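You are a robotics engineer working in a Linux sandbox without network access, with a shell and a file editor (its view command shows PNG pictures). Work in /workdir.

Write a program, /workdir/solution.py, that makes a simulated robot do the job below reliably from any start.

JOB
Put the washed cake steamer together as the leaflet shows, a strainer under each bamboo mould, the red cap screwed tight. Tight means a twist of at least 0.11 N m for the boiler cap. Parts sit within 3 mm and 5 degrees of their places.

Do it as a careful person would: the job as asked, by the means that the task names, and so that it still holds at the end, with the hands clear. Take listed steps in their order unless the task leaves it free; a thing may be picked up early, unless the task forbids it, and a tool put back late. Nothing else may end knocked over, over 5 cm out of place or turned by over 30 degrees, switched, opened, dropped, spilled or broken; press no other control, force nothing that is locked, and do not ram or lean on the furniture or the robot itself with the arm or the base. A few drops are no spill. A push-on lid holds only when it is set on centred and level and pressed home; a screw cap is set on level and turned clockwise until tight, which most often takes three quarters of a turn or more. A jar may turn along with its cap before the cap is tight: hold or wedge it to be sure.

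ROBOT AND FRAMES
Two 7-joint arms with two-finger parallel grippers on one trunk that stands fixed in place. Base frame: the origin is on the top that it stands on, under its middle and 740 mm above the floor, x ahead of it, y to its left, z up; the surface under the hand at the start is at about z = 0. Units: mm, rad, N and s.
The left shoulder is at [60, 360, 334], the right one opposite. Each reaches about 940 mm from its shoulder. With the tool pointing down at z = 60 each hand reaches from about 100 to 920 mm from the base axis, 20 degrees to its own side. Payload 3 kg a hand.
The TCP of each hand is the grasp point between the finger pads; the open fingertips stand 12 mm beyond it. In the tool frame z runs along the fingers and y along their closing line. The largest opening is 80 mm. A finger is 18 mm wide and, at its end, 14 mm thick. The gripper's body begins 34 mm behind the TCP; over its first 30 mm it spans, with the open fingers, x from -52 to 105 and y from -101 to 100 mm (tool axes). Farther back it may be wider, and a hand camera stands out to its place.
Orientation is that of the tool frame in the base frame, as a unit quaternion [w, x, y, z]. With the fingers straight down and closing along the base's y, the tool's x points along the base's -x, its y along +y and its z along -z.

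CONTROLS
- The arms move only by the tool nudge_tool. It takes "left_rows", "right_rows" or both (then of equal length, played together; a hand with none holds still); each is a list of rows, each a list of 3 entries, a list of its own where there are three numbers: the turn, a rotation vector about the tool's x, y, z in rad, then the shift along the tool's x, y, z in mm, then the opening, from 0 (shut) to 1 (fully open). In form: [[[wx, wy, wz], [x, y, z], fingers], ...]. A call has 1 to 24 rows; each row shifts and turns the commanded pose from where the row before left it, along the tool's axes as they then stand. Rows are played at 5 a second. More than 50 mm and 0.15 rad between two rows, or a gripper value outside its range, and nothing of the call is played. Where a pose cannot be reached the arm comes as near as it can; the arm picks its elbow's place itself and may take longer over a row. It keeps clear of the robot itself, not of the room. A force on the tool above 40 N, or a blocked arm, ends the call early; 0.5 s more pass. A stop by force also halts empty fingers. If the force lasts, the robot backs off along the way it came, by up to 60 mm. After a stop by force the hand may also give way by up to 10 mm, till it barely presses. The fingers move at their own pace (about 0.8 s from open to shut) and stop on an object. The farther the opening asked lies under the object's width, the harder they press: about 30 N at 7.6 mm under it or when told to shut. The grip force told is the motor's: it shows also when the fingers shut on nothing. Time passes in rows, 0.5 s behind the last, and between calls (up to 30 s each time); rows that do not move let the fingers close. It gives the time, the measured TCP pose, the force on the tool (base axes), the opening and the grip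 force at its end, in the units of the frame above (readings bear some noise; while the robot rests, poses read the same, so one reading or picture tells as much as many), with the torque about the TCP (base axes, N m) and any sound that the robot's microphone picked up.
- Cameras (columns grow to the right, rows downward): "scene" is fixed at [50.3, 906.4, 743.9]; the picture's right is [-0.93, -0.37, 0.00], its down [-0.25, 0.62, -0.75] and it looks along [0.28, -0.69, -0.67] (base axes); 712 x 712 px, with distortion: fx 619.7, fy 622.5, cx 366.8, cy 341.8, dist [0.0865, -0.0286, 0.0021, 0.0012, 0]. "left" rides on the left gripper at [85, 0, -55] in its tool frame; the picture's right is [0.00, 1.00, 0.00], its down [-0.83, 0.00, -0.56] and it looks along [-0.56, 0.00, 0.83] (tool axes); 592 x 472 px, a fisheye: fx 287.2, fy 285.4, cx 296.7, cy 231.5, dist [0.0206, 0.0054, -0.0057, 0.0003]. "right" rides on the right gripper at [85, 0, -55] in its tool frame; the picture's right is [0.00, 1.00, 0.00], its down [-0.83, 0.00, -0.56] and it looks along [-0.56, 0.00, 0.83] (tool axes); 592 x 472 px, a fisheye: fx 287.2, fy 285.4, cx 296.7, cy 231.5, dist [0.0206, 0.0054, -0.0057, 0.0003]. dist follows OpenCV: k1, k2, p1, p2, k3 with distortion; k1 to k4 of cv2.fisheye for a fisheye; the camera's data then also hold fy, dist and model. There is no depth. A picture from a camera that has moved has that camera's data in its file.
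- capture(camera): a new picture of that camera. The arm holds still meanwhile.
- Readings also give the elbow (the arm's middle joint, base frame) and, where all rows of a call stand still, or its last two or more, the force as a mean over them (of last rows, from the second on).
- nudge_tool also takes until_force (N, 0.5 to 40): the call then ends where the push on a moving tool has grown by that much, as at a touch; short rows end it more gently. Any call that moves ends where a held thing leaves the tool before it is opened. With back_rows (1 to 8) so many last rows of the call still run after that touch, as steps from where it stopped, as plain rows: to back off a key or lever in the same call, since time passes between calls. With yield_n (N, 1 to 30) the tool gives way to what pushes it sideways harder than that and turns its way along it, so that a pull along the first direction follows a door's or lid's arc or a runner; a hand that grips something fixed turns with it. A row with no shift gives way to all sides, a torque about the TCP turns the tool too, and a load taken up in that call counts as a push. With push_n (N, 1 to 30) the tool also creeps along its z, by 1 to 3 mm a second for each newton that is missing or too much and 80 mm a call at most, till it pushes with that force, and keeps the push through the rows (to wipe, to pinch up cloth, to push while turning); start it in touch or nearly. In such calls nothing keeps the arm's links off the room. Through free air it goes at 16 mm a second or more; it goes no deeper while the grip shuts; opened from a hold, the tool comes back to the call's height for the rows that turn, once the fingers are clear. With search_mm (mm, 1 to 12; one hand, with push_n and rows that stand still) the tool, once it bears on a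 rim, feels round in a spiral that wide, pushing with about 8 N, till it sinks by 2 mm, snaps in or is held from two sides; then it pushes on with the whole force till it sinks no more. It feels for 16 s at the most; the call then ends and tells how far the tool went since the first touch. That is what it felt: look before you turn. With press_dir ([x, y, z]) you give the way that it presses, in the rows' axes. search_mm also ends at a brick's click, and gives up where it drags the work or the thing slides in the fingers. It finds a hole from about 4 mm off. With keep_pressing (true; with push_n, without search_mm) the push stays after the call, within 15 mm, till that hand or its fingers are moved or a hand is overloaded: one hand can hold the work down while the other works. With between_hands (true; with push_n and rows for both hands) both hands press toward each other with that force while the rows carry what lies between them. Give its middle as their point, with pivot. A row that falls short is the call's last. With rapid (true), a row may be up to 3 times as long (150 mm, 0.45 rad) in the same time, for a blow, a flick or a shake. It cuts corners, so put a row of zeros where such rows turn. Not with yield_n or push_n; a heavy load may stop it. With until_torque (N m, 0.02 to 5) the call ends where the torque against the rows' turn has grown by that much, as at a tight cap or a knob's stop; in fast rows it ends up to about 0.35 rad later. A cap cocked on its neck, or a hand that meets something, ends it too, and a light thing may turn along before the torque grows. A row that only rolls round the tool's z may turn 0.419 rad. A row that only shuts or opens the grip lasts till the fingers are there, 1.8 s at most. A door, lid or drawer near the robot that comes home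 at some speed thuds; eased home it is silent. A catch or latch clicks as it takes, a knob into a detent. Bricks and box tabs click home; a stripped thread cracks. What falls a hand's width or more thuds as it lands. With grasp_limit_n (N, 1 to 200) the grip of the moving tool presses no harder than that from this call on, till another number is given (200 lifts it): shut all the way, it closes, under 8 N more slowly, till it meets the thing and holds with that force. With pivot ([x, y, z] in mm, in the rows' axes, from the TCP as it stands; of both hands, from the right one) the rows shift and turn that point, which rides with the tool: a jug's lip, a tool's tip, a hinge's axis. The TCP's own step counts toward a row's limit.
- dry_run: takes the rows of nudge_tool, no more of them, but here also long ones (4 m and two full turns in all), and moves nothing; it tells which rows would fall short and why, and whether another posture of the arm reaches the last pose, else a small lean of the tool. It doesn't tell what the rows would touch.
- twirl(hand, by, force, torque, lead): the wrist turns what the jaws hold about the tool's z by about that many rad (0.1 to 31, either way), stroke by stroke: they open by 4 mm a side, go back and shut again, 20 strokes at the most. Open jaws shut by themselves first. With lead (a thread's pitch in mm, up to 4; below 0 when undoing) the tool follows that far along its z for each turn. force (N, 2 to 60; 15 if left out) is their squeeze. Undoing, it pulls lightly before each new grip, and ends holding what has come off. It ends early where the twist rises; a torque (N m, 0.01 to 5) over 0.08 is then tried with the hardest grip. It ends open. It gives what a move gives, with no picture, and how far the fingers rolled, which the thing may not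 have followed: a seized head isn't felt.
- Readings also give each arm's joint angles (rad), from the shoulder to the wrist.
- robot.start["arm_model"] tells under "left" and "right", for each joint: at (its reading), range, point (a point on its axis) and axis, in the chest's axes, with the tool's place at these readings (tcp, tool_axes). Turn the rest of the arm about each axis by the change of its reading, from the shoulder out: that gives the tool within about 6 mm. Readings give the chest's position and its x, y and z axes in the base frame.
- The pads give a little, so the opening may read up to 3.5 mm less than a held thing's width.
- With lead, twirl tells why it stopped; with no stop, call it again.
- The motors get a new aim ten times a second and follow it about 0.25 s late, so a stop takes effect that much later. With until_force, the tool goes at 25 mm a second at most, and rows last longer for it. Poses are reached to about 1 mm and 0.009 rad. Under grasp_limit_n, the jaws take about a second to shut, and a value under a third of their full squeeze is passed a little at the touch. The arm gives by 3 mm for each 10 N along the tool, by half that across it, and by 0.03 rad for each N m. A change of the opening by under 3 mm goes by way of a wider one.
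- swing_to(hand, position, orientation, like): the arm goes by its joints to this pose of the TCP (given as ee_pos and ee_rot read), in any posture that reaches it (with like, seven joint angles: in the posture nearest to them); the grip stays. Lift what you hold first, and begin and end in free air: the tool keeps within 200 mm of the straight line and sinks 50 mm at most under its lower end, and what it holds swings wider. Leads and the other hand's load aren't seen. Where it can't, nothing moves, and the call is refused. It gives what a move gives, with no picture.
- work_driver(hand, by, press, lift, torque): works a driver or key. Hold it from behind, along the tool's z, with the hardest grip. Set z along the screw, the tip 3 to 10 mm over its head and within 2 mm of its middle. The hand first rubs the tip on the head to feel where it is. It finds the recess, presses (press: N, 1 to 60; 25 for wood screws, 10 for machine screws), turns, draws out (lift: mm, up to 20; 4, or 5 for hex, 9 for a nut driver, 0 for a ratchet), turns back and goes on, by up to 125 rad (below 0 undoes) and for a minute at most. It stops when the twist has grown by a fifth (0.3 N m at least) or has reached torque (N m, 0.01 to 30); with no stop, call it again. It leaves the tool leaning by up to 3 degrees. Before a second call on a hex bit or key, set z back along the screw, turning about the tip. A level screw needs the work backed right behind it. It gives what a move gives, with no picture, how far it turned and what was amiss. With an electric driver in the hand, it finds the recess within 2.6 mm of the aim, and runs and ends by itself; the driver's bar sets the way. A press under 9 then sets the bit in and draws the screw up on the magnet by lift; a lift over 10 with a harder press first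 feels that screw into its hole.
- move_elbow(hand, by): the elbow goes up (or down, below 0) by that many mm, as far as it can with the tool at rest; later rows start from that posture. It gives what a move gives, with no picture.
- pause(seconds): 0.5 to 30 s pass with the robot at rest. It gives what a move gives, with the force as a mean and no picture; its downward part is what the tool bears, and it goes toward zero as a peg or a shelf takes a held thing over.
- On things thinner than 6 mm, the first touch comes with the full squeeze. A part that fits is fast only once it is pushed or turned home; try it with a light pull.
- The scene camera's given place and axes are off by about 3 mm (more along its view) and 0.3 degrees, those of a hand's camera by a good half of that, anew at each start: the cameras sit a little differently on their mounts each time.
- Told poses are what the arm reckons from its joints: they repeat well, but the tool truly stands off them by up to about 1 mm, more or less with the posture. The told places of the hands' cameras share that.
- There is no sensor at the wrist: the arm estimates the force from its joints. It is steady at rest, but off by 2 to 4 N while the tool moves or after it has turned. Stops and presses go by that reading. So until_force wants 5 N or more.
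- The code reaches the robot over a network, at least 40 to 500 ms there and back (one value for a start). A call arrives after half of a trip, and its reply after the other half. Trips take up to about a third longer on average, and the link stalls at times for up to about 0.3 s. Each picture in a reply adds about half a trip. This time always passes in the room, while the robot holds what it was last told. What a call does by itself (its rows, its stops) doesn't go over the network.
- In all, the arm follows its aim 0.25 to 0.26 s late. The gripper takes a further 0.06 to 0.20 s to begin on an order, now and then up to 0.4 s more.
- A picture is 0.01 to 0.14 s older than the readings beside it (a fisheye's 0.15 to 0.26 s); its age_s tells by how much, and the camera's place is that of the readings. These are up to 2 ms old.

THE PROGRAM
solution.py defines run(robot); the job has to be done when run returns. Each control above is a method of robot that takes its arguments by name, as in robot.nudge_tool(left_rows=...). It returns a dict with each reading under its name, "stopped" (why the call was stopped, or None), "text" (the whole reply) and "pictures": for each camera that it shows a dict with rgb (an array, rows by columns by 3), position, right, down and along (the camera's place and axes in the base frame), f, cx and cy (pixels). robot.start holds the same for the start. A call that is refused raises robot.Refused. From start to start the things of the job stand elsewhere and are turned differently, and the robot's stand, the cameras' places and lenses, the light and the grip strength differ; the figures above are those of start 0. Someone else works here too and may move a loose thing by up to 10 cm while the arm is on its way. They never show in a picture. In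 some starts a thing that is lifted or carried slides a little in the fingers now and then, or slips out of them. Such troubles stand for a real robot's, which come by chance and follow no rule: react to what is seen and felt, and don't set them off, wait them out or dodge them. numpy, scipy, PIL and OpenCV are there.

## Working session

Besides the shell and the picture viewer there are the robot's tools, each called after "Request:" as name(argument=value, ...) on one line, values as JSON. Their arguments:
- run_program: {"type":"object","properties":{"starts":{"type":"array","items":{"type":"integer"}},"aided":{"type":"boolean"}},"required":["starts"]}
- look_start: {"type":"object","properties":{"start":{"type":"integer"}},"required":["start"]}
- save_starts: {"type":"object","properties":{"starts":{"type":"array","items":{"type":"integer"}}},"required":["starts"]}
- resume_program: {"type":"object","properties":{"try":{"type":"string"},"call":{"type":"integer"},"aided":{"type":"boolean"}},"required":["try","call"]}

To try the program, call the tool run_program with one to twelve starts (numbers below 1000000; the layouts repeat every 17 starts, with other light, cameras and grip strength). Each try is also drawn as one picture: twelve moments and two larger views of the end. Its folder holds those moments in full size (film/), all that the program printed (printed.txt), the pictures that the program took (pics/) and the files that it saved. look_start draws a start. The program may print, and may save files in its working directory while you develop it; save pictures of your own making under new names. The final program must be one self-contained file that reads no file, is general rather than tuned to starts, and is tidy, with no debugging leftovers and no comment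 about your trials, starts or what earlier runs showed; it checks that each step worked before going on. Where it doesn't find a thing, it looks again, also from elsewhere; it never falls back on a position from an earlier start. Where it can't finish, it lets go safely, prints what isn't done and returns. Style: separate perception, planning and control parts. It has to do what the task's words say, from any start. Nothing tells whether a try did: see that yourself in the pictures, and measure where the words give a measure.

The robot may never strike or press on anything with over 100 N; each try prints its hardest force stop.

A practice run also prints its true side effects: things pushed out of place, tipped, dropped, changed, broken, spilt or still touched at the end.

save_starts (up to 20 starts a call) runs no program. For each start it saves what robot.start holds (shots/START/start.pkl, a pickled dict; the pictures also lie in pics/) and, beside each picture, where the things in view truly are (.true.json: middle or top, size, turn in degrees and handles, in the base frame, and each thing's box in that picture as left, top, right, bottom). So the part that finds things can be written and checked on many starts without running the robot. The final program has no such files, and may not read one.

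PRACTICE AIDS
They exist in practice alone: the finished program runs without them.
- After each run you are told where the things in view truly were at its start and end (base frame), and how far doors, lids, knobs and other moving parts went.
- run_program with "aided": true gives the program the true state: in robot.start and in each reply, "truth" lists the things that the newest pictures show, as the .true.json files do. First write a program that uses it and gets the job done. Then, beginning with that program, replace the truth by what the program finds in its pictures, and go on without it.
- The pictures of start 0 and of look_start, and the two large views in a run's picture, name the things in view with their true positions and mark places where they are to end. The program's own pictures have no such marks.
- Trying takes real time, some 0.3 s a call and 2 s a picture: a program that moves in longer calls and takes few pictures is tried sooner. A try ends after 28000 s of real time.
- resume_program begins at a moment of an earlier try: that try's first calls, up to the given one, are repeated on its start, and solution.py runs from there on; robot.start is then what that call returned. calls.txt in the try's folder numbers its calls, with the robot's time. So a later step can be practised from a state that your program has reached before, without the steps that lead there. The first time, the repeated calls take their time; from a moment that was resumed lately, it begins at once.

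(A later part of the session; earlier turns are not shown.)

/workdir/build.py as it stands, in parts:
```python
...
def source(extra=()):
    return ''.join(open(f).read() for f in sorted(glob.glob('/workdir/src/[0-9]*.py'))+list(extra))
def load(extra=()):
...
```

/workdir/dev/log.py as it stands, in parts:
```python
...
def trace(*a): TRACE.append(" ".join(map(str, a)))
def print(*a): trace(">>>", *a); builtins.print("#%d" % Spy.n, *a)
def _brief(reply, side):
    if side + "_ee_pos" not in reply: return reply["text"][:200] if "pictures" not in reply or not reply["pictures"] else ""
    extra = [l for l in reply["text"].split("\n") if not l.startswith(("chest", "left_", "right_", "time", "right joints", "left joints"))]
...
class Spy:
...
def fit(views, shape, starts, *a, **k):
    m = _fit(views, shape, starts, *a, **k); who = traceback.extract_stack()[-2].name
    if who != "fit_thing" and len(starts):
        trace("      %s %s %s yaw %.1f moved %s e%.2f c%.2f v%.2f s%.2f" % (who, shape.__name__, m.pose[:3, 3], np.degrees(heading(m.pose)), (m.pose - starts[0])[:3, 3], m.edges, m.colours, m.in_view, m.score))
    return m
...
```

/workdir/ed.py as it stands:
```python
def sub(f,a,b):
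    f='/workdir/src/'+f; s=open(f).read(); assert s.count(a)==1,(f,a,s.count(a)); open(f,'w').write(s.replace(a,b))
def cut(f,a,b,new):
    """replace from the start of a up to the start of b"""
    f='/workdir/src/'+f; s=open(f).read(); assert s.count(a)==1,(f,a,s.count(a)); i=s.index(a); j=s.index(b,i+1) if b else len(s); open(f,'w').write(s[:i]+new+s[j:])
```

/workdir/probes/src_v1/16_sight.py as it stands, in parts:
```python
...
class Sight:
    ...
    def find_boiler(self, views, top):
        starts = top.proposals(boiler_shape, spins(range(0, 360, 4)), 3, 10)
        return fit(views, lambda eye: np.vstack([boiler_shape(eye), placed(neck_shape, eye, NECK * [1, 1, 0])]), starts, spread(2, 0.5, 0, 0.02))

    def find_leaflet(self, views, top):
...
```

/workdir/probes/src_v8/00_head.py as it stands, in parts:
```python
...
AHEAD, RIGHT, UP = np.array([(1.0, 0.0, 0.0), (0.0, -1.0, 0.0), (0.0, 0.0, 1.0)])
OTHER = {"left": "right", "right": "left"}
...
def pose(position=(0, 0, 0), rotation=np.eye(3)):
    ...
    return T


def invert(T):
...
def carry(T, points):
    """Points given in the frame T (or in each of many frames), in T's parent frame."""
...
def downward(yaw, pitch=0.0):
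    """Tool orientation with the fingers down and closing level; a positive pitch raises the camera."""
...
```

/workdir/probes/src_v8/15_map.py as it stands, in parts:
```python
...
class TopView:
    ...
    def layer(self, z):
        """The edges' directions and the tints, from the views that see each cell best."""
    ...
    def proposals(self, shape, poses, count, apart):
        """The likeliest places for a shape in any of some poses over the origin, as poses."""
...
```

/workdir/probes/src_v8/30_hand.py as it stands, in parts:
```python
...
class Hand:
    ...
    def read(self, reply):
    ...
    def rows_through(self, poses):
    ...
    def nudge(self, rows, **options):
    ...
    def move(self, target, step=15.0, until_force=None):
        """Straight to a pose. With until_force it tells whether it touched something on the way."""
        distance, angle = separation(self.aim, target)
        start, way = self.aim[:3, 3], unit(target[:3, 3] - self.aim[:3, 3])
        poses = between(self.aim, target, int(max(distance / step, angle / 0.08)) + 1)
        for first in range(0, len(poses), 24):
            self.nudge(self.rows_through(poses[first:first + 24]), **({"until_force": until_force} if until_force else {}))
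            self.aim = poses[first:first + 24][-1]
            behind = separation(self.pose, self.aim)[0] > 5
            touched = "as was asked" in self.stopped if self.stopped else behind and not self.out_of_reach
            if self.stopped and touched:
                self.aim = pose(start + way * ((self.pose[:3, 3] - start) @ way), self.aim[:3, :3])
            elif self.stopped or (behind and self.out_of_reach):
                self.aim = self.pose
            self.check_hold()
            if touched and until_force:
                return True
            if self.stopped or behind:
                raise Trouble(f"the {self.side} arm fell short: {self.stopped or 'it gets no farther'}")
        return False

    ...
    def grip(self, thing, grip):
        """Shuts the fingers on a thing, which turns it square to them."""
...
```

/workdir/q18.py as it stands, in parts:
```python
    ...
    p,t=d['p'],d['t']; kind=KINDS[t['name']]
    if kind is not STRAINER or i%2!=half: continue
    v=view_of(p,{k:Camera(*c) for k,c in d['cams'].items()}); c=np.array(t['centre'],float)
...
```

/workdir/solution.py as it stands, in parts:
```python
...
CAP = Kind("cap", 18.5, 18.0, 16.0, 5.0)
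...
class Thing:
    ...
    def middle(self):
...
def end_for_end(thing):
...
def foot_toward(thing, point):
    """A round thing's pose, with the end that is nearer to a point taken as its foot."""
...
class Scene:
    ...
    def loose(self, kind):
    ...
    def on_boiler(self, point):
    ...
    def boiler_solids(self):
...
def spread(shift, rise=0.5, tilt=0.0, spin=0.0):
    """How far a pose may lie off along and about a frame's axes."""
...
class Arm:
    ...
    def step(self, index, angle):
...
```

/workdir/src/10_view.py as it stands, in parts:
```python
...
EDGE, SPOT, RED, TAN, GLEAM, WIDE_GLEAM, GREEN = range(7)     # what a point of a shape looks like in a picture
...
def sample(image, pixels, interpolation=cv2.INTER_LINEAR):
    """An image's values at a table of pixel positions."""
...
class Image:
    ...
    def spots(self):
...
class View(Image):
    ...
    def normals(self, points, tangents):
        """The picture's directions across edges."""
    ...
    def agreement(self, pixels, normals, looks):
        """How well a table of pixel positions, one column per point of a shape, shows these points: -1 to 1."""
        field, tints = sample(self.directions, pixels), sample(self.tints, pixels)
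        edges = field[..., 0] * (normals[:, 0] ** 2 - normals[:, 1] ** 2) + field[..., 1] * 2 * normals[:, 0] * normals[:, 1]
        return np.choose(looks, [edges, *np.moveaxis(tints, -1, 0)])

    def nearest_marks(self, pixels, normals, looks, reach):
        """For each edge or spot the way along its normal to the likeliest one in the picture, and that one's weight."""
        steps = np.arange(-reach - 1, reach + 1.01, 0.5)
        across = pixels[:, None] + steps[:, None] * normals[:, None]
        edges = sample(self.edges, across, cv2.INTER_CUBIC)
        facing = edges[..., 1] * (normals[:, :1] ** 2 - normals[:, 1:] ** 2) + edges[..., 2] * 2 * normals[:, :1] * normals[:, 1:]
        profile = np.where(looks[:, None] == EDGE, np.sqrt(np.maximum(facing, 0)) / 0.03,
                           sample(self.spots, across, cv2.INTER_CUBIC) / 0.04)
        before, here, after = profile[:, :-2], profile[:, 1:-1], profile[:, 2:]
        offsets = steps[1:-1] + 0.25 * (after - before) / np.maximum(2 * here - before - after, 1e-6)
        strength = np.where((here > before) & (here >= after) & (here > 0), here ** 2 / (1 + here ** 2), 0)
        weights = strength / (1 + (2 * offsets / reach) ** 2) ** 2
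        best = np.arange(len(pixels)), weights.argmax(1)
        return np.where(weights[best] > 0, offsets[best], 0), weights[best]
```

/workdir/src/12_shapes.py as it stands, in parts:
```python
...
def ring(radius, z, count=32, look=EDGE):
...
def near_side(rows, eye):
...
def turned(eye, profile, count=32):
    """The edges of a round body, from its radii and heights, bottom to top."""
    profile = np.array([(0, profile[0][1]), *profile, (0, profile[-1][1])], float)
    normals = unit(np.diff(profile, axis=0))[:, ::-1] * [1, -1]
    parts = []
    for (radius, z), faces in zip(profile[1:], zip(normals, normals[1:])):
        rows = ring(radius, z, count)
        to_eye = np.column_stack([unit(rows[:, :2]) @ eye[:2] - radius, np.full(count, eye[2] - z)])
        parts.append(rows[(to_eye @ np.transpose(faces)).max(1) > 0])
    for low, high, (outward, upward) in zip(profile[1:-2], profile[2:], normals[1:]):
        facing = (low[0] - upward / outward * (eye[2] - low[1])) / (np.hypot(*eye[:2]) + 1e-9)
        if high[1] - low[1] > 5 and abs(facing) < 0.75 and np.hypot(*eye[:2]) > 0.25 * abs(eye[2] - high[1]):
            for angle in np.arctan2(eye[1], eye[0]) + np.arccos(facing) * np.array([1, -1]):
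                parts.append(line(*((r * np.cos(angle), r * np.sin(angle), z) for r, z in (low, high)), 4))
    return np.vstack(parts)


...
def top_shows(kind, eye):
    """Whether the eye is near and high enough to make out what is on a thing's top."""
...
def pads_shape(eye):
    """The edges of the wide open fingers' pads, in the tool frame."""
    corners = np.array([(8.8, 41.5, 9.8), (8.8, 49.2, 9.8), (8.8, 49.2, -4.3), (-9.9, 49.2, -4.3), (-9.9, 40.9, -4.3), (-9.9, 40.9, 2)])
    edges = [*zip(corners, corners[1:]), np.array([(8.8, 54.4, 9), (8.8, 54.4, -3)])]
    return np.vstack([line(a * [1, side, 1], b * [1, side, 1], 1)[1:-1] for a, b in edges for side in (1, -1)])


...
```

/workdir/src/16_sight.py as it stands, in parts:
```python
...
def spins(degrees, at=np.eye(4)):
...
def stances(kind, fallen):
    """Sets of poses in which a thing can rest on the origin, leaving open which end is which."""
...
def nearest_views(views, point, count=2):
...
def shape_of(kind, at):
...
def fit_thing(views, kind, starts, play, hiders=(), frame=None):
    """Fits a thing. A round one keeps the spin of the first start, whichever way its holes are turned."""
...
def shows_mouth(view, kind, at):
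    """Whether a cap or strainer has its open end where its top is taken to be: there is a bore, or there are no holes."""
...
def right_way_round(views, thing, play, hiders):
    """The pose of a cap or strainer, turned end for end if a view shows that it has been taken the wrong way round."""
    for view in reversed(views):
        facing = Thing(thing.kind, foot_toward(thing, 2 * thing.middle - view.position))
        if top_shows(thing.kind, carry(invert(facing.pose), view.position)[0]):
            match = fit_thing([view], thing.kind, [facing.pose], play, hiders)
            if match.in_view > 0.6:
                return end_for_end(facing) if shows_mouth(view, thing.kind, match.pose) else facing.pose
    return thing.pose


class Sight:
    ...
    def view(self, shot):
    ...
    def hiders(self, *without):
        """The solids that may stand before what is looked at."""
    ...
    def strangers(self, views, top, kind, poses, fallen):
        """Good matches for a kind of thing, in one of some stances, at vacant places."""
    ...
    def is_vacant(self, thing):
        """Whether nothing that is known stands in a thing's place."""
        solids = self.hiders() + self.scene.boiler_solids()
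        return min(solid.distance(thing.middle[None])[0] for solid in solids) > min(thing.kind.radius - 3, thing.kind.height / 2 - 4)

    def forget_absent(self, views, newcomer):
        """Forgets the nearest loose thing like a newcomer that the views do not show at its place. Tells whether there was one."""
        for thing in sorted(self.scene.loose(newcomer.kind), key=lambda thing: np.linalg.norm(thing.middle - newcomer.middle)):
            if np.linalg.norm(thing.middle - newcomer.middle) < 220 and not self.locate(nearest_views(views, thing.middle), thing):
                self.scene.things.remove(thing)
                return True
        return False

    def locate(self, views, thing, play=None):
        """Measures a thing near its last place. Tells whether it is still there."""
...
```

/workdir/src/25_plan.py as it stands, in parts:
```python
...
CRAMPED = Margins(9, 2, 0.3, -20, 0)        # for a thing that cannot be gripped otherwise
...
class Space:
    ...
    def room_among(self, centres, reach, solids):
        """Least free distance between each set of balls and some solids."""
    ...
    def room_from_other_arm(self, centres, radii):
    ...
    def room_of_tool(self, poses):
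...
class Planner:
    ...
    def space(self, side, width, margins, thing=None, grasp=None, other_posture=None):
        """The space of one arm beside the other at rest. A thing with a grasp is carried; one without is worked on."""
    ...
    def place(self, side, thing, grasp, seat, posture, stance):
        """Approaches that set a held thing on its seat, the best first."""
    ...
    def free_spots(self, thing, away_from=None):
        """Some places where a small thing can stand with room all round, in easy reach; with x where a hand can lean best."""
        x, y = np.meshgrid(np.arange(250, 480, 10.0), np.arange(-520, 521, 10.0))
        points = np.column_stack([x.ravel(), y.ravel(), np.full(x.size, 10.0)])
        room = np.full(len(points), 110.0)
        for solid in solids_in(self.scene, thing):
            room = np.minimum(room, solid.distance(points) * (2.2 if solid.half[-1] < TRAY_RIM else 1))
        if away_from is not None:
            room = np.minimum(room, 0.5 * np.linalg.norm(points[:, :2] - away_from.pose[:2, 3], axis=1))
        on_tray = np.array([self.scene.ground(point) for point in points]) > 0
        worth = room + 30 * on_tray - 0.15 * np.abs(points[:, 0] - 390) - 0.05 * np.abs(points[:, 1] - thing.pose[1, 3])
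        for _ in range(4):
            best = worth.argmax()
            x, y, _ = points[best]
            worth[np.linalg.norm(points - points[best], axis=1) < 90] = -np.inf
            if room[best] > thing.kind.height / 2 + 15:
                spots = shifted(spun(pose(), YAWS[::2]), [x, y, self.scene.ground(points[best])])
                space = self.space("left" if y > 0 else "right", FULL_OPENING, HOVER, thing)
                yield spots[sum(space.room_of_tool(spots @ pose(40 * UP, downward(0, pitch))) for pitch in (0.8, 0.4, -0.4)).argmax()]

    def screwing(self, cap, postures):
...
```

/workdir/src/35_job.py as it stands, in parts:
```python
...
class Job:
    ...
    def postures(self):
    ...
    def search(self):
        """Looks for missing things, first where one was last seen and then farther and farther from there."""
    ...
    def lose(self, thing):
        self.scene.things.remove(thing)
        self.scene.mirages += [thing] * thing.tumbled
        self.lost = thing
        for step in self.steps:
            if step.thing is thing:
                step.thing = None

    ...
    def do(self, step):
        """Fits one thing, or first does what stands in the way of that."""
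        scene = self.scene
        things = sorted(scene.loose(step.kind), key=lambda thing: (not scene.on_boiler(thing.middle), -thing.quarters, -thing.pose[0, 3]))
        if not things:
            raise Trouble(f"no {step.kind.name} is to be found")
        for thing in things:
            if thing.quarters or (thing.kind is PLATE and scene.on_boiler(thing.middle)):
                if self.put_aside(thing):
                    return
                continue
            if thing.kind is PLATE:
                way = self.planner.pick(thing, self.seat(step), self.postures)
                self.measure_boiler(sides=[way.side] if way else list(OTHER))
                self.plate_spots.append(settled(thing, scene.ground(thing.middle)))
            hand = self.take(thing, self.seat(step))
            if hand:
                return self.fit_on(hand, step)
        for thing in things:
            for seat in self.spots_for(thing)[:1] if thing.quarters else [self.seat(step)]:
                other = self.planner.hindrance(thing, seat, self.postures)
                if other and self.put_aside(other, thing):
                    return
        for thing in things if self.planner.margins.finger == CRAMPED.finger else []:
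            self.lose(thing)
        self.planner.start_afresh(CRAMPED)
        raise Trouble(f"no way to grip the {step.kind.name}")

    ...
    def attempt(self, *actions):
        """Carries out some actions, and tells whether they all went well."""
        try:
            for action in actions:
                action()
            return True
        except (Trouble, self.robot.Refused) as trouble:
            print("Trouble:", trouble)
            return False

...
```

```bash
cd /workdir; awk 'length>120 && length<=130 {print FILENAME": "FNR": "$0}' src/*.py
```

```text
src/00_head.py: 124:         reach = np.clip(along[near, None] + size * np.linspace(-1, 1, 25), 4, np.linalg.norm(eye - points[near], axis=1)[:, None])
src/10_view.py: 14:     return cv2.remap(image, np.ascontiguousarray(pixels, np.float32), None, interpolation, borderMode=cv2.BORDER_REPLICATE)
src/10_view.py: 46:         """How well each pixel passes for a dark spot, the cap's red, bamboo or brass, gleams on steel and the walls' green."""
src/10_view.py: 63:     """A picture with its camera model. With a hand camera go its tool's pose, the fingers' width and their load's solids."""
src/10_view.py: 118:         edges = field[..., 0] * (normals[:, 0] ** 2 - normals[:, 1] ** 2) + field[..., 1] * 2 * normals[:, 0] * normals[:, 1]
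src/10_view.py: 126:         facing = edges[..., 1] * (normals[:, :1] ** 2 - normals[:, 1:] ** 2) + edges[..., 2] * 2 * normals[:, :1] * normals[:, 1:]
src/12_shapes.py: 68:                       ring(12 if top else 16, CAP.height * top, 16, RED), near_side(ring(18.1, CAP.height / 2, 16, RED), eye)])
src/15_map.py: 47:                 seen = float(y * y - x * x) * layer[0] - float(2 * x * y) * layer[1] if look == EDGE else layer[1 + look]
src/15_map.py: 59:         rows, columns = np.nonzero((best == ndimage.maximum_filter(best, int(2 * apart / self.CELL) + 1)) & (best > 0.1))
src/15_map.py: 64:         """The frame of the green wall that crosses the map, facing against a direction along x or y; None if none is seen."""
src/16_sight.py: 50:     """Where a close fit may start. A lying strainer's outline is nearly square, so it is tried pointing several ways."""
src/16_sight.py: 62:     match = fit(views, shape_of(kind, starts[0]), [start @ spin for start in starts for spin in turns], play, hiders, frame)
src/16_sight.py: 73:     """Whether a cap or strainer has its open end where its top is taken to be: there is a bore, or there are no holes."""
src/16_sight.py: 130:         boiler = fit(views, open_boiler_shape, top.proposals(boiler_shape, spins(range(0, 360, 4)), 3, 10), spread(2, spin=0.02))
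src/16_sight.py: 170:             matches = [match for poses in stances(kind, fallen) for match in self.strangers(views, top, kind, poses, fallen)]
src/16_sight.py: 204:         for thing in sorted(self.scene.loose(newcomer.kind), key=lambda thing: np.linalg.norm(thing.middle - newcomer.middle)):
src/25_plan.py: 93:         near = self.other[((self.other[:, :3] + watch > points.min(0)) & (self.other[:, :3] - watch < points.max(0))).all(1)]
src/25_plan.py: 100:         room = np.minimum(self.room_among(centres, self.tool_reach, self.solids), self.room_from_other_arm(centres, radii))
src/25_plan.py: 101:         room = np.minimum(room, self.room_among(centres[:, self.hand], radii[self.hand] + self.margins.robot, self.feet))
src/25_plan.py: 112:         room = np.minimum(self.room_among(moving, radii + margins.arm, self.solids), self.room_from_other_arm(moving, radii))
src/25_plan.py: 308:     steps = [corners[:, k] + share * (corners[:, k - 1] - corners[:, k]) for k in (2, 1) for share in (0.25, 0.5, 0.75, 1)]
src/25_plan.py: 475:         """Some places where a small thing can stand with room all round, in easy reach; with x where a hand can lean best."""
src/30_hand.py: 64:             self.nudge(self.rows_through(poses[first:first + 24]), **({"until_force": until_force} if until_force else {}))
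src/35_job.py: 63:             space = self.planner.space(hand.side, hand.width, margins, load, grasp, self.hands[OTHER[hand.side]].posture)
src/35_job.py: 285:         """Moves a thing to a free spot, a quarter turn nearer to upright if it has fallen. False if it cannot be gripped."""
```

```bash
cd /workdir; export OMP_NUM_THREADS=1 OPENBLAS_NUM_THREADS=1; cp -r src probes/src_v9; python3 - <<'E'
from ed import *
sub('00_head.py','''        reach = np.clip(along[near, None] + size * np.linspace(-1, 1, 25), 4, np.linalg.norm(eye - points[near], axis=1)[:, None])
''','''        to_eye = np.linalg.norm(eye - points[near], axis=1, keepdims=True)
        reach = np.clip(along[near, None] + size * np.linspace(-1, 1, 25), 4, to_eye)
''')
sub('10_view.py','''    return cv2.remap(image, np.ascontiguousarray(pixels, np.float32), None, interpolation, borderMode=cv2.BORDER_REPLICATE)
''','''    table = np.ascontiguousarray(pixels, np.float32)
    return cv2.remap(image, table, None, interpolation, borderMode=cv2.BORDER_REPLICATE)


def facing(field, normals):
    """The share of a field of edge directions that runs across some normals."""
    x, y = np.moveaxis(normals, -1, 0)
    return field[..., 0] * (x ** 2 - y ** 2) + field[..., 1] * 2 * x * y
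''')
sub('10_view.py','''"""How well each pixel passes for a dark spot, the cap's red, bamboo or brass, gleams on steel and the walls' green."""''','''"""How well each pixel passes for a dark spot, the cap, bamboo or brass, gleams on steel and the green walls."""''')
sub('10_view.py','''"""A picture with its camera model. With a hand camera go its tool's pose, the fingers' width and their load's solids."""''','''"""A picture with its camera model; from a hand, also the tool's pose, the fingers' width and the load's solids."""''')
cut('10_view.py','''        field, tints = sample(self.directions''','''        return np.choose''','''        edges, tints = facing(sample(self.directions, pixels), normals), sample(self.tints, pixels)
''')
cut('10_view.py','''        edges = sample(self.edges, across''','''                           sample(self.spots''','''        edges = facing(sample(self.edges, across, cv2.INTER_CUBIC)[..., 1:], normals[:, None])
        profile = np.where(looks[:, None] == EDGE, np.sqrt(np.maximum(edges, 0)) / 0.03,
''')
sub('12_shapes.py','''        facing = (low[0] - upward / outward * (eye[2] - low[1])) / (np.hypot(*eye[:2]) + 1e-9)
        if high[1] - low[1] > 5 and abs(facing) < 0.75''','''        grazing = (low[0] - upward / outward * (eye[2] - low[1])) / (np.hypot(*eye[:2]) + 1e-9)
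        if high[1] - low[1] > 5 and abs(grazing) < 0.75''')
sub('12_shapes.py','np.arccos(facing)','np.arccos(grazing)')
sub('12_shapes.py','''                      ring(12 if top else 16, CAP.height * top, 16, RED), near_side(ring(18.1, CAP.height / 2, 16, RED), eye)])''','''                      ring(12 if top else 16, CAP.height * top, 16, RED),
                      near_side(ring(18.1, CAP.height / 2, 16, RED), eye)])''')
sub('12_shapes.py','''(8.8, 49.2, -4.3), (-9.9, 49.2, -4.3), ''','''(8.8, 49.2, -4.3),
                        (-9.9, 49.2, -4.3), ''')
sub('15_map.py','''                seen = float(y * y - x * x) * layer[0] - float(2 * x * y) * layer[1] if look == EDGE else layer[1 + look]
''','''                along, slanted = float(y * y - x * x), float(2 * x * y)
                seen = along * layer[0] - slanted * layer[1] if look == EDGE else layer[1 + look]
''')
sub('15_map.py','''        rows, columns = np.nonzero((best == ndimage.maximum_filter(best, int(2 * apart / self.CELL) + 1)) & (best > 0.1))
''','''        peaks = best == ndimage.maximum_filter(best, int(2 * apart / self.CELL) + 1)
        rows, columns = np.nonzero(peaks & (best > 0.1))
''')
sub('15_map.py','''"""The frame of the green wall that crosses the map, facing against a direction along x or y; None if none is seen."""''','''"""The frame of the green wall that crosses the map in the way of a direction along x or y, or None."""''')
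sub('16_sight.py','''"""Where a close fit may start. A lying strainer's outline is nearly square, so it is tried pointing several ways."""''','''"""Where a close fit may start. A lying strainer's outline is nearly square, so it is tried several ways round."""''')
sub('16_sight.py','''    match = fit(views, shape_of(kind, starts[0]), [start @ spin for start in starts for spin in turns], play, hiders, frame)
''','''    poses = [start @ spin for start in starts for spin in turns]
    match = fit(views, shape_of(kind, starts[0]), poses, play, hiders, frame)
''')
sub('16_sight.py','''"""Whether a cap or strainer has its open end where its top is taken to be: there is a bore, or there are no holes."""''','''"""Whether a cap or strainer has its open end where its top is taken to be: it shows a bore, or no holes."""''')
sub('16_sight.py','''        facing = Thing(thing.kind, foot_toward(thing, 2 * thing.middle - view.position))
        if top_shows(thing.kind, carry(invert(facing.pose), view.position)[0]):
            match = fit_thing([view], thing.kind, [facing.pose], play, hiders)
            if match.in_view > 0.6:
                return end_for_end(facing) if shows_mouth(view, thing.kind, match.pose) else facing.pose
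''','''        top_on = Thing(thing.kind, foot_toward(thing, 2 * thing.middle - view.position))
        if top_shows(thing.kind, carry(invert(top_on.pose), view.position)[0]):
            match = fit_thing([view], thing.kind, [top_on.pose], play, hiders)
            if match.in_view > 0.6:
                return end_for_end(top_on) if shows_mouth(view, thing.kind, match.pose) else top_on.pose
''')
sub('16_sight.py','''        boiler = fit(views, open_boiler_shape, top.proposals(boiler_shape, spins(range(0, 360, 4)), 3, 10), spread(2, spin=0.02))
''','''        starts = top.proposals(boiler_shape, spins(range(0, 360, 4)), 3, 10)
        boiler = fit(views, open_boiler_shape, starts, spread(2, spin=0.02))
''')
sub('16_sight.py','''            matches = [match for poses in stances(kind, fallen) for match in self.strangers(views, top, kind, poses, fallen)]
''','''            matches = [match for poses in stances(kind, fallen)
                       for match in self.strangers(views, top, kind, poses, fallen)]
''')
cut('16_sight.py','''        solids = self.hiders() + self.scene.boiler_solids()''','''                self.scene.things.remove(thing)''','''        solids = self.hiders() + self.scene.boiler_solids()
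        core = min(thing.kind.radius - 3, thing.kind.height / 2 - 4)
        return all(solid.distance(thing.middle[None])[0] > core for solid in solids)

    def forget_absent(self, views, newcomer):
        """Forgets the nearest loose thing like a newcomer that is not at its place. Tells whether there was one."""
        distance = {thing: np.linalg.norm(thing.middle - newcomer.middle) for thing in self.scene.loose(newcomer.kind)}
        for thing in sorted(distance, key=distance.get):
            if distance[thing] < 220 and not self.locate(nearest_views(views, thing.middle), thing):
''')
sub('25_plan.py','''        near = self.other[((self.other[:, :3] + watch > points.min(0)) & (self.other[:, :3] - watch < points.max(0))).all(1)]
''','''        others = self.other[:, :3]
        near = self.other[((others + watch > points.min(0)) & (others - watch < points.max(0))).all(1)]
''')
sub('25_plan.py','''        room = np.minimum(self.room_among(centres, self.tool_reach, self.solids), self.room_from_other_arm(centres, radii))
        room = np.minimum(room, self.room_among(centres[:, self.hand], radii[self.hand] + self.margins.robot, self.feet))
''','''        room = self.room_among(centres[:, self.hand], radii[self.hand] + self.margins.robot, self.feet)
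        room = np.minimum(room, self.room_among(centres, self.tool_reach, self.solids))
        room = np.minimum(room, self.room_from_other_arm(centres, radii))
''')
sub('25_plan.py','''        room = np.minimum(self.room_among(moving, radii + margins.arm, self.solids), self.room_from_other_arm(moving, radii))
''','''        room = self.room_among(moving, radii + margins.arm, self.solids)
        room = np.minimum(room, self.room_from_other_arm(moving, radii))
''')
sub('25_plan.py','''(corners[:, k - 1] - corners[:, k]) for k in (2, 1) for share''','''(corners[:, k - 1] - corners[:, k])
             for k in (2, 1) for share''')
sub('25_plan.py','''"""Some places where a small thing can stand with room all round, in easy reach; with x where a hand can lean best."""''','''"""Places in easy reach where a small thing can stand with room all round; x is the way a hand can lean best."""''')
sub('25_plan.py','''                yield spots[sum(space.room_of_tool(spots @ pose(40 * UP, downward(0, pitch))) for pitch in (0.8, 0.4, -0.4)).argmax()]
''','''                leaning = [spots @ pose(40 * UP, downward(0, pitch)) for pitch in (0.8, 0.4, -0.4)]
                yield spots[sum(map(space.room_of_tool, leaning)).argmax()]
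''')
sub('30_hand.py','''        for first in range(0, len(poses), 24):
            self.nudge(self.rows_through(poses[first:first + 24]), **({"until_force": until_force} if until_force else {}))
''','''        options = {"until_force": until_force} if until_force else {}
        for first in range(0, len(poses), 24):
            self.nudge(self.rows_through(poses[first:first + 24]), **options)
''')
sub('35_job.py','''load, grasp, self.hands[OTHER[hand.side]].posture)''','''load, grasp, self.postures[OTHER[hand.side]])''')
sub('35_job.py','''"""Moves a thing to a free spot, a quarter turn nearer to upright if it has fallen. False if it cannot be gripped."""''','''"""Moves a thing to a free spot, a quarter turn nearer to upright if it has fallen. False if there is no grip."""''')
sub('35_job.py','''        things = sorted(scene.loose(step.kind), key=lambda thing: (not scene.on_boiler(thing.middle), -thing.quarters, -thing.pose[0, 3]))
''','''        things = sorted(scene.loose(step.kind), reverse=True,
                        key=lambda thing: (scene.on_boiler(thing.middle), thing.quarters, thing.pose[0, 3]))
''')
sub('35_job.py','''        for thing in things if self.planner.margins.finger == CRAMPED.finger else []:
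            self.lose(thing)
''','''        if self.planner.margins.finger == CRAMPED.finger:       # not even so: they are to be looked for anew
            for thing in things:
                self.lose(thing)
''')
sub('35_job.py','''        except (Trouble, self.robot.Refused) as trouble:
''','''        except Exception as trouble:        # whatever goes wrong, the hands must still be freed
''')
s=open('build.py').read().replace("return ''.join(open(f).read() for f in sorted(glob.glob('/workdir/src/[0-9]*.py'))+list(extra))","return '\\n\\n\\n'.join(open(f).read().strip('\\n') for f in sorted(glob.glob('/workdir/src/[0-9]*.py'))+list(extra))+'\\n'")
open('build.py','w').write(s)
s=open('dev/log.py').read().replace('''def print(*a): trace(">>>", *a); builtins.print("#%d" % Spy.n, *a)''','''def print(*a):
    trace(">>>", *a); builtins.print("#%d" % Spy.n, *a)
    if sys.exc_info()[0] not in (None, Trouble): traceback.print_exc(file=sys.stdout)''')
open('dev/log.py','w').write(s)
E
python3 build.py; awk 'length>120 {print FNR": "$0}' solution.py; grep -n -A1 "^$" solution.py | awk 'BEGIN{n=0} /^[0-9]+:$/{n++; if(n>2)print; next} {n=0}'; grep -n "search(" solution.py; grep -n -B2 "^# Planning\|^# Perception\|^# Control\|^# Geo" solution.py | head -60
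```

```text
2111:         """Moves a thing to a free spot, a quarter turn nearer to upright if it has fallen. False if there is no grip."""
645:def search(views, shape, start, play, frame, hiders, tries):
690:    steps = [search(views, shape, start, play, axes, hiders, tries) for start, axes in zip(starts, frames)]
1956:    def search(self):
2238:            self.search()
2257:            self.search()
17-
18-# ======================================================================================
19:# Geometry
--
312-
313-# ======================================================================================
314:# Perception: pictures
--
453-
454-# ======================================================================================
455:# Perception: shapes. Each gives, for an eye in the thing's frame, rows of a point, its tangent and its look.
--
595-
596-# ======================================================================================
597:# Perception: fitting shapes to pictures
--
695-
696-# ======================================================================================
697:# Perception: searching the table
--
765-
766-# ======================================================================================
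767:# Perception: keeping the scene up to date
--
1050-
1051-# ======================================================================================
1052:# Planning: the arms
--
1166-
1167-# ======================================================================================
1168:# Planning: free space and ways through it
--
1369-
1370-# ======================================================================================
1371:# Planning: grasps
--
1692-
1693-# ======================================================================================
1694:# Control: one arm
--
1828-
1829-# ======================================================================================
1830:# Control: the job
```

```bash
cd /workdir; export OMP_NUM_THREADS=1 OPENBLAS_NUM_THREADS=1; python3 - <<'E'
from ed import *
sub('35_job.py','''"""Moves a thing to a free spot, a quarter turn nearer to upright if it has fallen. False if there is no grip."""''','''"""Moves a thing to a free spot, a quarter turn nearer upright if it has fallen. False if there is no grip."""''')
sub('14_fit.py','def search(views','def best_jolt(views')
sub('14_fit.py','[search(views','[best_jolt(views')
E
python3 build.py; awk 'length>120 {print FNR": "$0}' solution.py
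sed -i 's/if kind is not STRAINER or i%2!=half/if kind is not STRAINER or i%10!=half/' q18.py
(timeout 300 python3 fake.py 0.1 5 9 > my/o0.txt 2>&1 &); python3 q18.py 3; sleep 5; cat my/o0.txt
```

```text
3 105 191 d138 10s off1 ang1 s0.85 q1 || ['off1 ang1', 'off1 ang1', 'off1 ang1']
13 106 169 d270 9s off2 ang176 s0.76 q1 || []
23 73 210 d169 9s off2 ang175 s0.68 q1 || ['off1 ang0', 'off1 ang0', 'off1 ang0']
33 74 341 d339 10s off4 ang107 s0.64 q1 || []
43 111 232 d188 7s off1 ang175 s0.70 q1 || ['off1 ang0', 'off1 ang1', 'off1 ang0']
    drop strainer [369. 315.  20.] 1
Trouble: the strainer has left the fingers
    let go strainer at lean 23 tool lean 51
The steamer is put together.
5 done [1, 1, 1, 1, 1, 1, 1, 1, 1, 1] calls 222 pics 102 18s
```

Request:
run_program(starts=[118,119,120,121,122,123,124,125,126], aided=false)

```text
start 118: the program ran to its end; ended at 782 s after 330 calls; force stops 0; side effects: none; picture: runs/026_start118/film.png
truly, at the start (base frame, mm): nozzle plate middle [420.0, 145.0, 26.0], turned -90.0 degrees; steam strainer middle [386.0, 282.0, 14.0], turned -133.0 degrees; bamboo mould middle [189.0, -555.0, 42.0], turned 124.0 degrees; steam strainer middle [176.0, -233.0, 10.0], turned 27.0 degrees; bamboo mould middle [463.0, -467.0, 42.0], turned 105.0 degrees; steam strainer middle [121.0, 245.0, 10.0], turned 148.0 degrees; bamboo mould middle [480.0, -292.0, 38.0], turned -73.0 degrees; steam strainer middle [171.0, -143.0, 10.0], turned -15.0 degrees; bamboo mould middle [375.0, -572.0, 42.0], turned 26.0 degrees; boiler cap middle [136.0, -489.0, 9.0], turned 91.0 degrees; steamer leaflet middle [675.0, -201.0, 133.0], turned -89.0 degrees; mould tray middle [356.0, -516.0, 7.0], turned -102.0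 degrees; steamer boiler middle [335.0, -175.0, 57.0], turned -90.0 degrees; nozzle tray middle [355.0, 145.0, 7.0], turned -90.0 degrees
truly, at the end (base frame, mm): nozzle plate middle [335.0, -140.0, 109.0], turned -90.0 degrees; steam strainer middle [377.0, -198.0, 110.0], turned -127.0 degrees; bamboo mould middle [293.0, -82.0, 138.0], turned -78.0 degrees; steam strainer middle [293.0, -199.0, 110.0], turned 42.0 degrees; bamboo mould middle [293.0, -199.0, 138.0], turned 166.0 degrees; steam strainer middle [293.0, -82.0, 110.0], turned -91.0 degrees; bamboo mould middle [377.0, -198.0, 138.0], turned -13.0 degrees; steam strainer middle [377.0, -82.0, 110.0], turned 0.0 degrees; bamboo mould middle [378.0, -82.0, 138.0], turned 12.0 degrees; boiler cap middle [334.0, -275.0, 111.0], turned 106.0 degrees
Trouble: the mould is no longer where it was
The steamer is put together.

start 119: the program ran to its end; ended at 753 s after 303 calls; force stops 0; side effects: none; picture: runs/026_start119/film.png
truly, at the start (base frame, mm): nozzle plate middle [415.0, 401.0, 27.0], turned -165.0 degrees; bamboo mould middle [486.0, -223.0, 42.0], turned -77.0 degrees; steam strainer middle [195.0, 354.0, 14.0], turned 100.0 degrees; bamboo mould middle [348.0, -402.0, 42.0], turned 15.0 degrees; steam strainer middle [222.0, 593.0, 10.0], turned 109.0 degrees; bamboo mould middle [273.0, -397.0, 42.0], turned -90.0 degrees; steam strainer middle [363.0, 208.0, 14.0], turned 1.0 degrees; bamboo mould middle [246.0, -196.0, 42.0], turned -17.0 degrees; boiler cap middle [178.0, -85.0, 9.0], turned -12.0 degrees; mould tray middle [355.0, -295.0, 7.0], turned -90.0 degrees; steamer leaflet middle [653.0, 35.0, 133.0], turned -94.0 degrees; steamer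 boiler middle [335.0, 25.0, 57.0], turned -90.0 degrees
truly, at the end (base frame, mm): nozzle plate middle [335.0, 60.0, 109.0], turned 90.0 degrees; steam strainer middle [376.0, 1.0, 110.0], turned 25.0 degrees; bamboo mould middle [292.0, 119.0, 138.0], turned -54.0 degrees; steam strainer middle [293.0, 2.0, 110.0], turned 141.0 degrees; bamboo mould middle [376.0, 117.0, 138.0], turned -158.0 degrees; bamboo mould middle [294.0, 1.0, 138.0], turned -180.0 degrees; bamboo mould middle [376.0, 1.0, 138.0], turned 87.0 degrees; boiler cap middle [333.0, -75.0, 111.0], turned 2.0 degrees
The steamer is put together.

start 120: the program ran to its end; ended at 697 s after 327 calls; force stops 0; side effects: none; picture: runs/026_start120/film.png
truly, at the start (base frame, mm): nozzle plate middle [406.0, 365.0, 26.0], turned -72.0 degrees; steam strainer middle [205.0, 404.0, 14.0], turned 12.0 degrees; bamboo mould middle [242.0, -303.0, 42.0], turned 94.0 degrees; steam strainer middle [166.0, 125.0, 10.0], turned -118.0 degrees; bamboo mould middle [389.0, -435.0, 42.0], turned -59.0 degrees; steam strainer middle [139.0, 21.0, 10.0], turned -145.0 degrees; bamboo mould middle [489.0, 72.0, 38.0], turned 61.0 degrees; steam strainer middle [491.0, 137.0, 10.0], turned -175.0 degrees; bamboo mould middle [305.0, -414.0, 42.0], turned -7.0 degrees; boiler cap middle [485.0, -55.0, 9.0], turned -59.0 degrees; steamer leaflet middle [670.0, 46.0, 133.0], turned -87.0 degrees; mould tray middle [348.0, -306.0, 7.0], turned -89.0 degrees; steamer boiler middle [335.0, 25.0, 57.0], turned -90.0 degrees
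truly, at the end (base frame, mm): nozzle plate middle [334.0, 59.0, 109.0], turned 89.0 degrees; bamboo mould middle [375.0, 0.0, 138.0], turned 79.0 degrees; steam strainer middle [291.0, 2.0, 110.0], turned -132.0 degrees; bamboo mould middle [377.0, 118.0, 138.0], turned -119.0 degrees; steam strainer middle [375.0, 1.0, 110.0], turned 139.0 degrees; bamboo mould middle [294.0, 118.0, 138.0], turned 39.0 degrees; bamboo mould middle [291.0, 2.0, 138.0], turned -165.0 degrees; boiler cap middle [332.0, -76.0, 111.0], turned -71.0 degrees
Trouble: the cap is no longer where it was
The steamer is put together.

start 121: the program ran to its end; ended at 994 s after 241 calls; force stops 0; side effects: none; picture: runs/026_start121/film.png
truly, at the start (base frame, mm): nozzle plate middle [409.0, 249.0, 26.0], turned 177.0 degrees; steam strainer middle [228.0, 209.0, 14.0], turned 93.0 degrees; bamboo mould middle [447.0, -533.0, 42.0], turned -18.0 degrees; bamboo mould middle [385.0, -438.0, 42.0], turned -86.0 degrees; steam strainer middle [149.0, -24.0, 10.0], turned 64.0 degrees; bamboo mould middle [144.0, -100.0, 38.0], turned -13.0 degrees; steam strainer middle [154.0, 35.0, 10.0], turned 48.0 degrees; bamboo mould middle [238.0, -417.0, 42.0], turned -134.0 degrees; boiler cap middle [201.0, -175.0, 9.0], turned -175.0 degrees; steamer leaflet middle [670.0, -87.0, 133.0], turned -91.0 degrees; mould tray middle [339.0, -406.0, 7.0], turned -87.0 degrees; steamer boiler middle [335.0, -75.0, 57.0], turned -90.0 degrees
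truly, at the end (base frame, mm): nozzle plate middle [333.0, -40.0, 109.0], turned -91.0 degrees; steam strainer middle [292.0, 19.0, 110.0], turned 56.0 degrees; bamboo mould middle [447.0, -533.0, 42.0], turned -18.0 degrees; steam strainer middle [56.0, 251.0, 10.0], turned 164.0 degrees; bamboo mould middle [385.0, -438.0, 42.0], turned -86.0 degrees; steam strainer middle [290.0, -97.0, 110.0], turned 109.0 degrees; bamboo mould middle [144.0, -100.0, 38.0], turned -13.0 degrees; steam strainer middle [375.0, 18.0, 110.0], turned 34.0 degrees; bamboo mould middle [238.0, -417.0, 42.0], turned -134.0 degrees; boiler cap middle [333.0, -175.0, 111.0], turned -158.0 degrees
Trouble: the strainer has left the fingers
Trouble: no way to grip the strainer
Trouble: no way to grip the strainer
Trouble: no way to grip the strainer
Trouble: no way to grip the strainer
Trouble: no way to grip the strainer
Trouble: no way to grip the strainer
Trouble: no way to grip the strainer
Trouble: no way to grip the strainer
Not done: strainer not fitted, mould not fitted, mould not fitted, mould not fitted, mould not fitted

start 122: the program ran to its end; ended at 683 s after 301 calls; force stops 0; side effects: none; picture: runs/026_start122/film.png
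truly, at the start (base frame, mm): nozzle plate middle [348.0, 392.0, 26.0], turned 173.0 degrees; bamboo mould middle [346.0, -200.0, 42.0], turned 138.0 degrees; steam strainer middle [268.0, 285.0, 14.0], turned -92.0 degrees; bamboo mould middle [493.0, -387.0, 42.0], turned 100.0 degrees; steam strainer middle [450.0, 228.0, 14.0], turned 77.0 degrees; steam strainer middle [280.0, 560.0, 10.0], turned 38.0 degrees; bamboo mould middle [303.0, -345.0, 42.0], turned 111.0 degrees; boiler cap middle [407.0, -422.0, 13.0], turned -96.0 degrees; steamer leaflet middle [645.0, 71.0, 133.0], turned -89.0 degrees; mould tray middle [355.0, -295.0, 7.0], turned -90.0 degrees; steamer boiler middle [335.0, 25.0, 57.0], turned -90.0 degrees
truly, at the end (base frame, mm): nozzle plate middle [335.0, 58.0, 109.0], turned 90.0 degrees; bamboo mould middle [295.0, -1.0, 138.0], turned 168.0 degrees; bamboo mould middle [378.0, -1.0, 138.0], turned 137.0 degrees; steam strainer middle [378.0, -1.0, 110.0], turned 54.0 degrees; bamboo mould middle [294.0, 116.0, 138.0], turned 89.0 degrees; steam strainer middle [294.0, -1.0, 110.0], turned -104.0 degrees; bamboo mould middle [378.0, 116.0, 138.0], turned 171.0 degrees; boiler cap middle [333.0, -77.0, 111.0], turned -22.0 degrees
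The steamer is put together.

start 123: the program ran to its end; ended at 705 s after 315 calls; force stops 0; side effects: none; picture: runs/026_start123/film.png
truly, at the start (base frame, mm): nozzle plate middle [376.0, 348.0, 26.0], turned -171.0 degrees; steam strainer middle [300.0, 206.0, 14.0], turned -138.0 degrees; bamboo mould middle [282.0, -437.0, 42.0], turned -7.0 degrees; steam strainer middle [216.0, 349.0, 14.0], turned -34.0 degrees; bamboo mould middle [395.0, -383.0, 42.0], turned -115.0 degrees; steam strainer middle [175.0, 413.0, 14.0], turned -78.0 degrees; bamboo mould middle [379.0, -177.0, 42.0], turned 155.0 degrees; steam strainer middle [189.0, -57.0, 10.0], turned 23.0 degrees; bamboo mould middle [199.0, -234.0, 42.0], turned 174.0 degrees; boiler cap middle [327.0, -268.0, 13.0], turned 167.0 degrees; steamer leaflet middle [638.0, 30.0, 133.0], turned -89.0 degrees; steamer boiler middle [335.0, 25.0, 57.0], turned -90.0 degrees; mould tray middle [326.0, -307.0, 7.0], turned -93.0 degrees
truly, at the end (base frame, mm): nozzle plate middle [331.0, 61.0, 109.0], turned -90.0 degrees; steam strainer middle [372.0, 3.0, 110.0], turned 125.0 degrees; bamboo mould middle [373.0, 117.0, 138.0], turned -37.0 degrees; steam strainer middle [289.0, 4.0, 110.0], turned 33.0 degrees; bamboo mould middle [372.0, 2.0, 138.0], turned 13.0 degrees; bamboo mould middle [289.0, 4.0, 138.0], turned 170.0 degrees; bamboo mould middle [290.0, 118.0, 138.0], turned 129.0 degrees; boiler cap middle [330.0, -75.0, 111.0], turned 144.0 degrees
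The steamer is put together.

start 124: the program ran to its end; ended at 783 s after 312 calls; force stops 0; side effects: none; picture: runs/026_start124/film.png
truly, at the start (base frame, mm): nozzle plate middle [411.0, 352.0, 26.0], turned -90.0 degrees; steam strainer middle [189.0, 464.0, 14.0], turned 6.0 degrees; bamboo mould middle [475.0, 4.0, 38.0], turned -35.0 degrees; steam strainer middle [202.0, 368.0, 14.0], turned 178.0 degrees; bamboo mould middle [467.0, -412.0, 42.0], turned -16.0 degrees; steam strainer middle [212.0, 262.0, 14.0], turned 58.0 degrees; bamboo mould middle [324.0, -228.0, 42.0], turned -155.0 degrees; steam strainer middle [154.0, 6.0, 10.0], turned -143.0 degrees; bamboo mould middle [204.0, -257.0, 42.0], turned 97.0 degrees; boiler cap middle [309.0, -319.0, 13.0], turned -112.0 degrees; steamer leaflet middle [670.0, 45.0, 133.0], turned -91.0 degrees; mould tray middle [323.0, -319.0, 7.0], turned -94.0 degrees; steamer boiler middle [335.0, 25.0, 57.0], turned -90.0 degrees
truly, at the end (base frame, mm): nozzle plate middle [334.0, 61.0, 109.0], turned -91.0 degrees; steam strainer middle [376.0, 119.0, 110.0], turned -1.0 degrees; bamboo mould middle [373.0, 2.0, 138.0], turned -43.0 degrees; steam strainer middle [290.0, 3.0, 110.0], turned -134.0 degrees; bamboo mould middle [290.0, 3.0, 138.0], turned 51.0 degrees; steam strainer middle [374.0, 2.0, 110.0], turned 35.0 degrees; bamboo mould middle [376.0, 119.0, 138.0], turned -139.0 degrees; steam strainer middle [293.0, 119.0, 110.0], turned 164.0 degrees; bamboo mould middle [292.0, 119.0, 138.0], turned 60.0 degrees; boiler cap middle [332.0, -75.0, 111.0], turned -51.0 degrees
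Trouble: the strainer is no longer where it was
The steamer is put together.

start 125: the program ran to its end; ended at 700 s after 316 calls; force stops 0; side effects: none; picture: runs/026_start125/film.png
truly, at the start (base frame, mm): nozzle plate middle [420.0, 345.0, 26.0], turned -90.0 degrees; steam strainer middle [316.0, 552.0, 10.0], turned 152.0 degrees; bamboo mould middle [491.0, -33.0, 38.0], turned 38.0 degrees; bamboo mould middle [275.0, -355.0, 42.0], turned 92.0 degrees; steam strainer middle [196.0, 372.0, 14.0], turned 61.0 degrees; bamboo mould middle [460.0, -269.0, 42.0], turned -75.0 degrees; steam strainer middle [282.0, 397.0, 14.0], turned -95.0 degrees; bamboo mould middle [384.0, -382.0, 42.0], turned -16.0 degrees; boiler cap middle [202.0, -247.0, 13.0], turned 68.0 degrees; steamer leaflet middle [657.0, -24.0, 133.0], turned -85.0 degrees; mould tray middle [355.0, -295.0, 7.0], turned -90.0 degrees; steamer boiler middle [335.0, 25.0, 57.0], turned -90.0 degrees
truly, at the end (base frame, mm): nozzle plate middle [334.0, 60.0, 109.0], turned -91.0 degrees; steam strainer middle [375.0, 2.0, 110.0], turned 84.0 degrees; bamboo mould middle [375.0, 1.0, 138.0], turned 120.0 degrees; bamboo mould middle [291.0, 118.0, 138.0], turned 40.0 degrees; bamboo mould middle [290.0, 1.0, 138.0], turned -158.0 degrees; steam strainer middle [291.0, 2.0, 110.0], turned -22.0 degrees; bamboo mould middle [376.0, 116.0, 138.0], turned 142.0 degrees; boiler cap middle [331.0, -75.0, 111.0], turned 99.0 degrees
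truly, parts that move: hall door lever turns from 0 (shut) to 40 (open) degrees: -0 at the start, -0 to -0 on the way, -0 at the end
Trouble: the mould has left the fingers
The steamer is put together.

start 126: the program ran to its end; ended at 689 s after 310 calls; force stops 0; side effects: none; picture: runs/026_start126/film.png
truly, at the start (base frame, mm): nozzle plate middle [420.0, 145.0, 26.0], turned -90.0 degrees; steam strainer middle [115.0, 143.0, 10.0], turned 176.0 degrees; bamboo mould middle [311.0, -509.0, 42.0], turned -82.0 degrees; steam strainer middle [297.0, 136.0, 14.0], turned 144.0 degrees; bamboo mould middle [445.0, -417.0, 42.0], turned -127.0 degrees; steam strainer middle [217.0, 46.0, 14.0], turned -5.0 degrees; bamboo mould middle [139.0, -165.0, 38.0], turned -36.0 degrees; steam strainer middle [506.0, -107.0, 10.0], turned -68.0 degrees; bamboo mould middle [416.0, -642.0, 42.0], turned -158.0 degrees; boiler cap middle [470.0, -240.0, 9.0], turned -134.0 degrees; steamer leaflet middle [660.0, -149.0, 133.0], turned -94.0 degrees; mould tray middle [341.0, -527.0, 7.0], turned -89.0 degrees; steamer boiler middle [335.0, -175.0, 57.0], turned -90.0 degrees; nozzle tray middle [355.0, 145.0, 7.0], turned -90.0 degrees
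truly, at the end (base frame, mm): nozzle plate middle [335.0, -140.0, 109.0], turned -90.0 degrees; steam strainer middle [294.0, -81.0, 110.0], turned 116.0 degrees; bamboo mould middle [379.0, -82.0, 138.0], turned -30.0 degrees; steam strainer middle [293.0, -197.0, 110.0], turned 32.0 degrees; bamboo mould middle [377.0, -198.0, 138.0], turned -97.0 degrees; steam strainer middle [378.0, -82.0, 110.0], turned -80.0 degrees; bamboo mould middle [294.0, -81.0, 138.0], turned -88.0 degrees; steam strainer middle [378.0, -198.0, 110.0], turned -113.0 degrees; bamboo mould middle [293.0, -197.0, 138.0], turned 112.0 degrees; boiler cap middle [334.0, -275.0, 111.0], turned -149.0 degrees
truly, parts that move: hall door lever turns from 0 (shut) to 40 (open) degrees: -0 at the start, -0 to -0 on the way, -0 at the end; hall door turns from 0 (shut) to 100 (open) degrees: 0 at the start, 0 to 0 on the way, 0 at the end
The steamer is put together.
```

```bash
cd /workdir; ls runs/026_start121 runs/026_start121/pics | head -20; grep -n "left the tool" runs/026_start121/calls.txt | cut -c1-300; head -5 runs/026_start121/calls.txt | cut -c1-300; sed -n 105,140p runs/026_start121/calls.txt | cut -c1-200
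```

```text
runs/026_start121:
calls.txt
film
film.png
pics
printed.txt
solution.py

runs/026_start121/pics:
000_left.json
000_left.png
000_right.json
000_right.png
000_scene.json
000_scene.png
009_left.json
009_left.png
011_left.json
011_left.png
014_left.json
1 1.6 s nudge_tool
2 3.2 s nudge_tool
3 4.6 s swing_to
4 6.2 s swing_to
5 8.7 s swing_to
105 325.0 s capture
106 326.9 s nudge_tool
107 327.0 s capture
108 330.4 s nudge_tool
109 330.5 s capture
110 332.5 s nudge_tool
111 335.0 s nudge_tool
112 336.0 s nudge_tool
113 337.4 s nudge_tool
114 337.5 s capture
115 338.5 s nudge_tool
116 338.6 s capture
117 343.7 s swing_to
118 343.8 s capture
119 351.7 s dry_run
120 354.9 s nudge_tool
121 356.2 s nudge_tool
122 356.3 s capture
123 358.9 s nudge_tool
124 360.1 s nudge_tool
125 361.7 s nudge_tool
126 363.7 s nudge_tool
127 363.7 s capture
128 366.6 s swing_to
129 367.7 s swing_to
130 367.8 s capture
131 369.7 s nudge_tool
132 369.8 s capture
133 373.1 s nudge_tool
134 373.2 s capture
135 375.1 s nudge_tool
136 377.7 s nudge_tool
137 378.9 s nudge_tool
138 380.3 s nudge_tool
139 380.4 s capture
140 381.5 s nudge_tool
```

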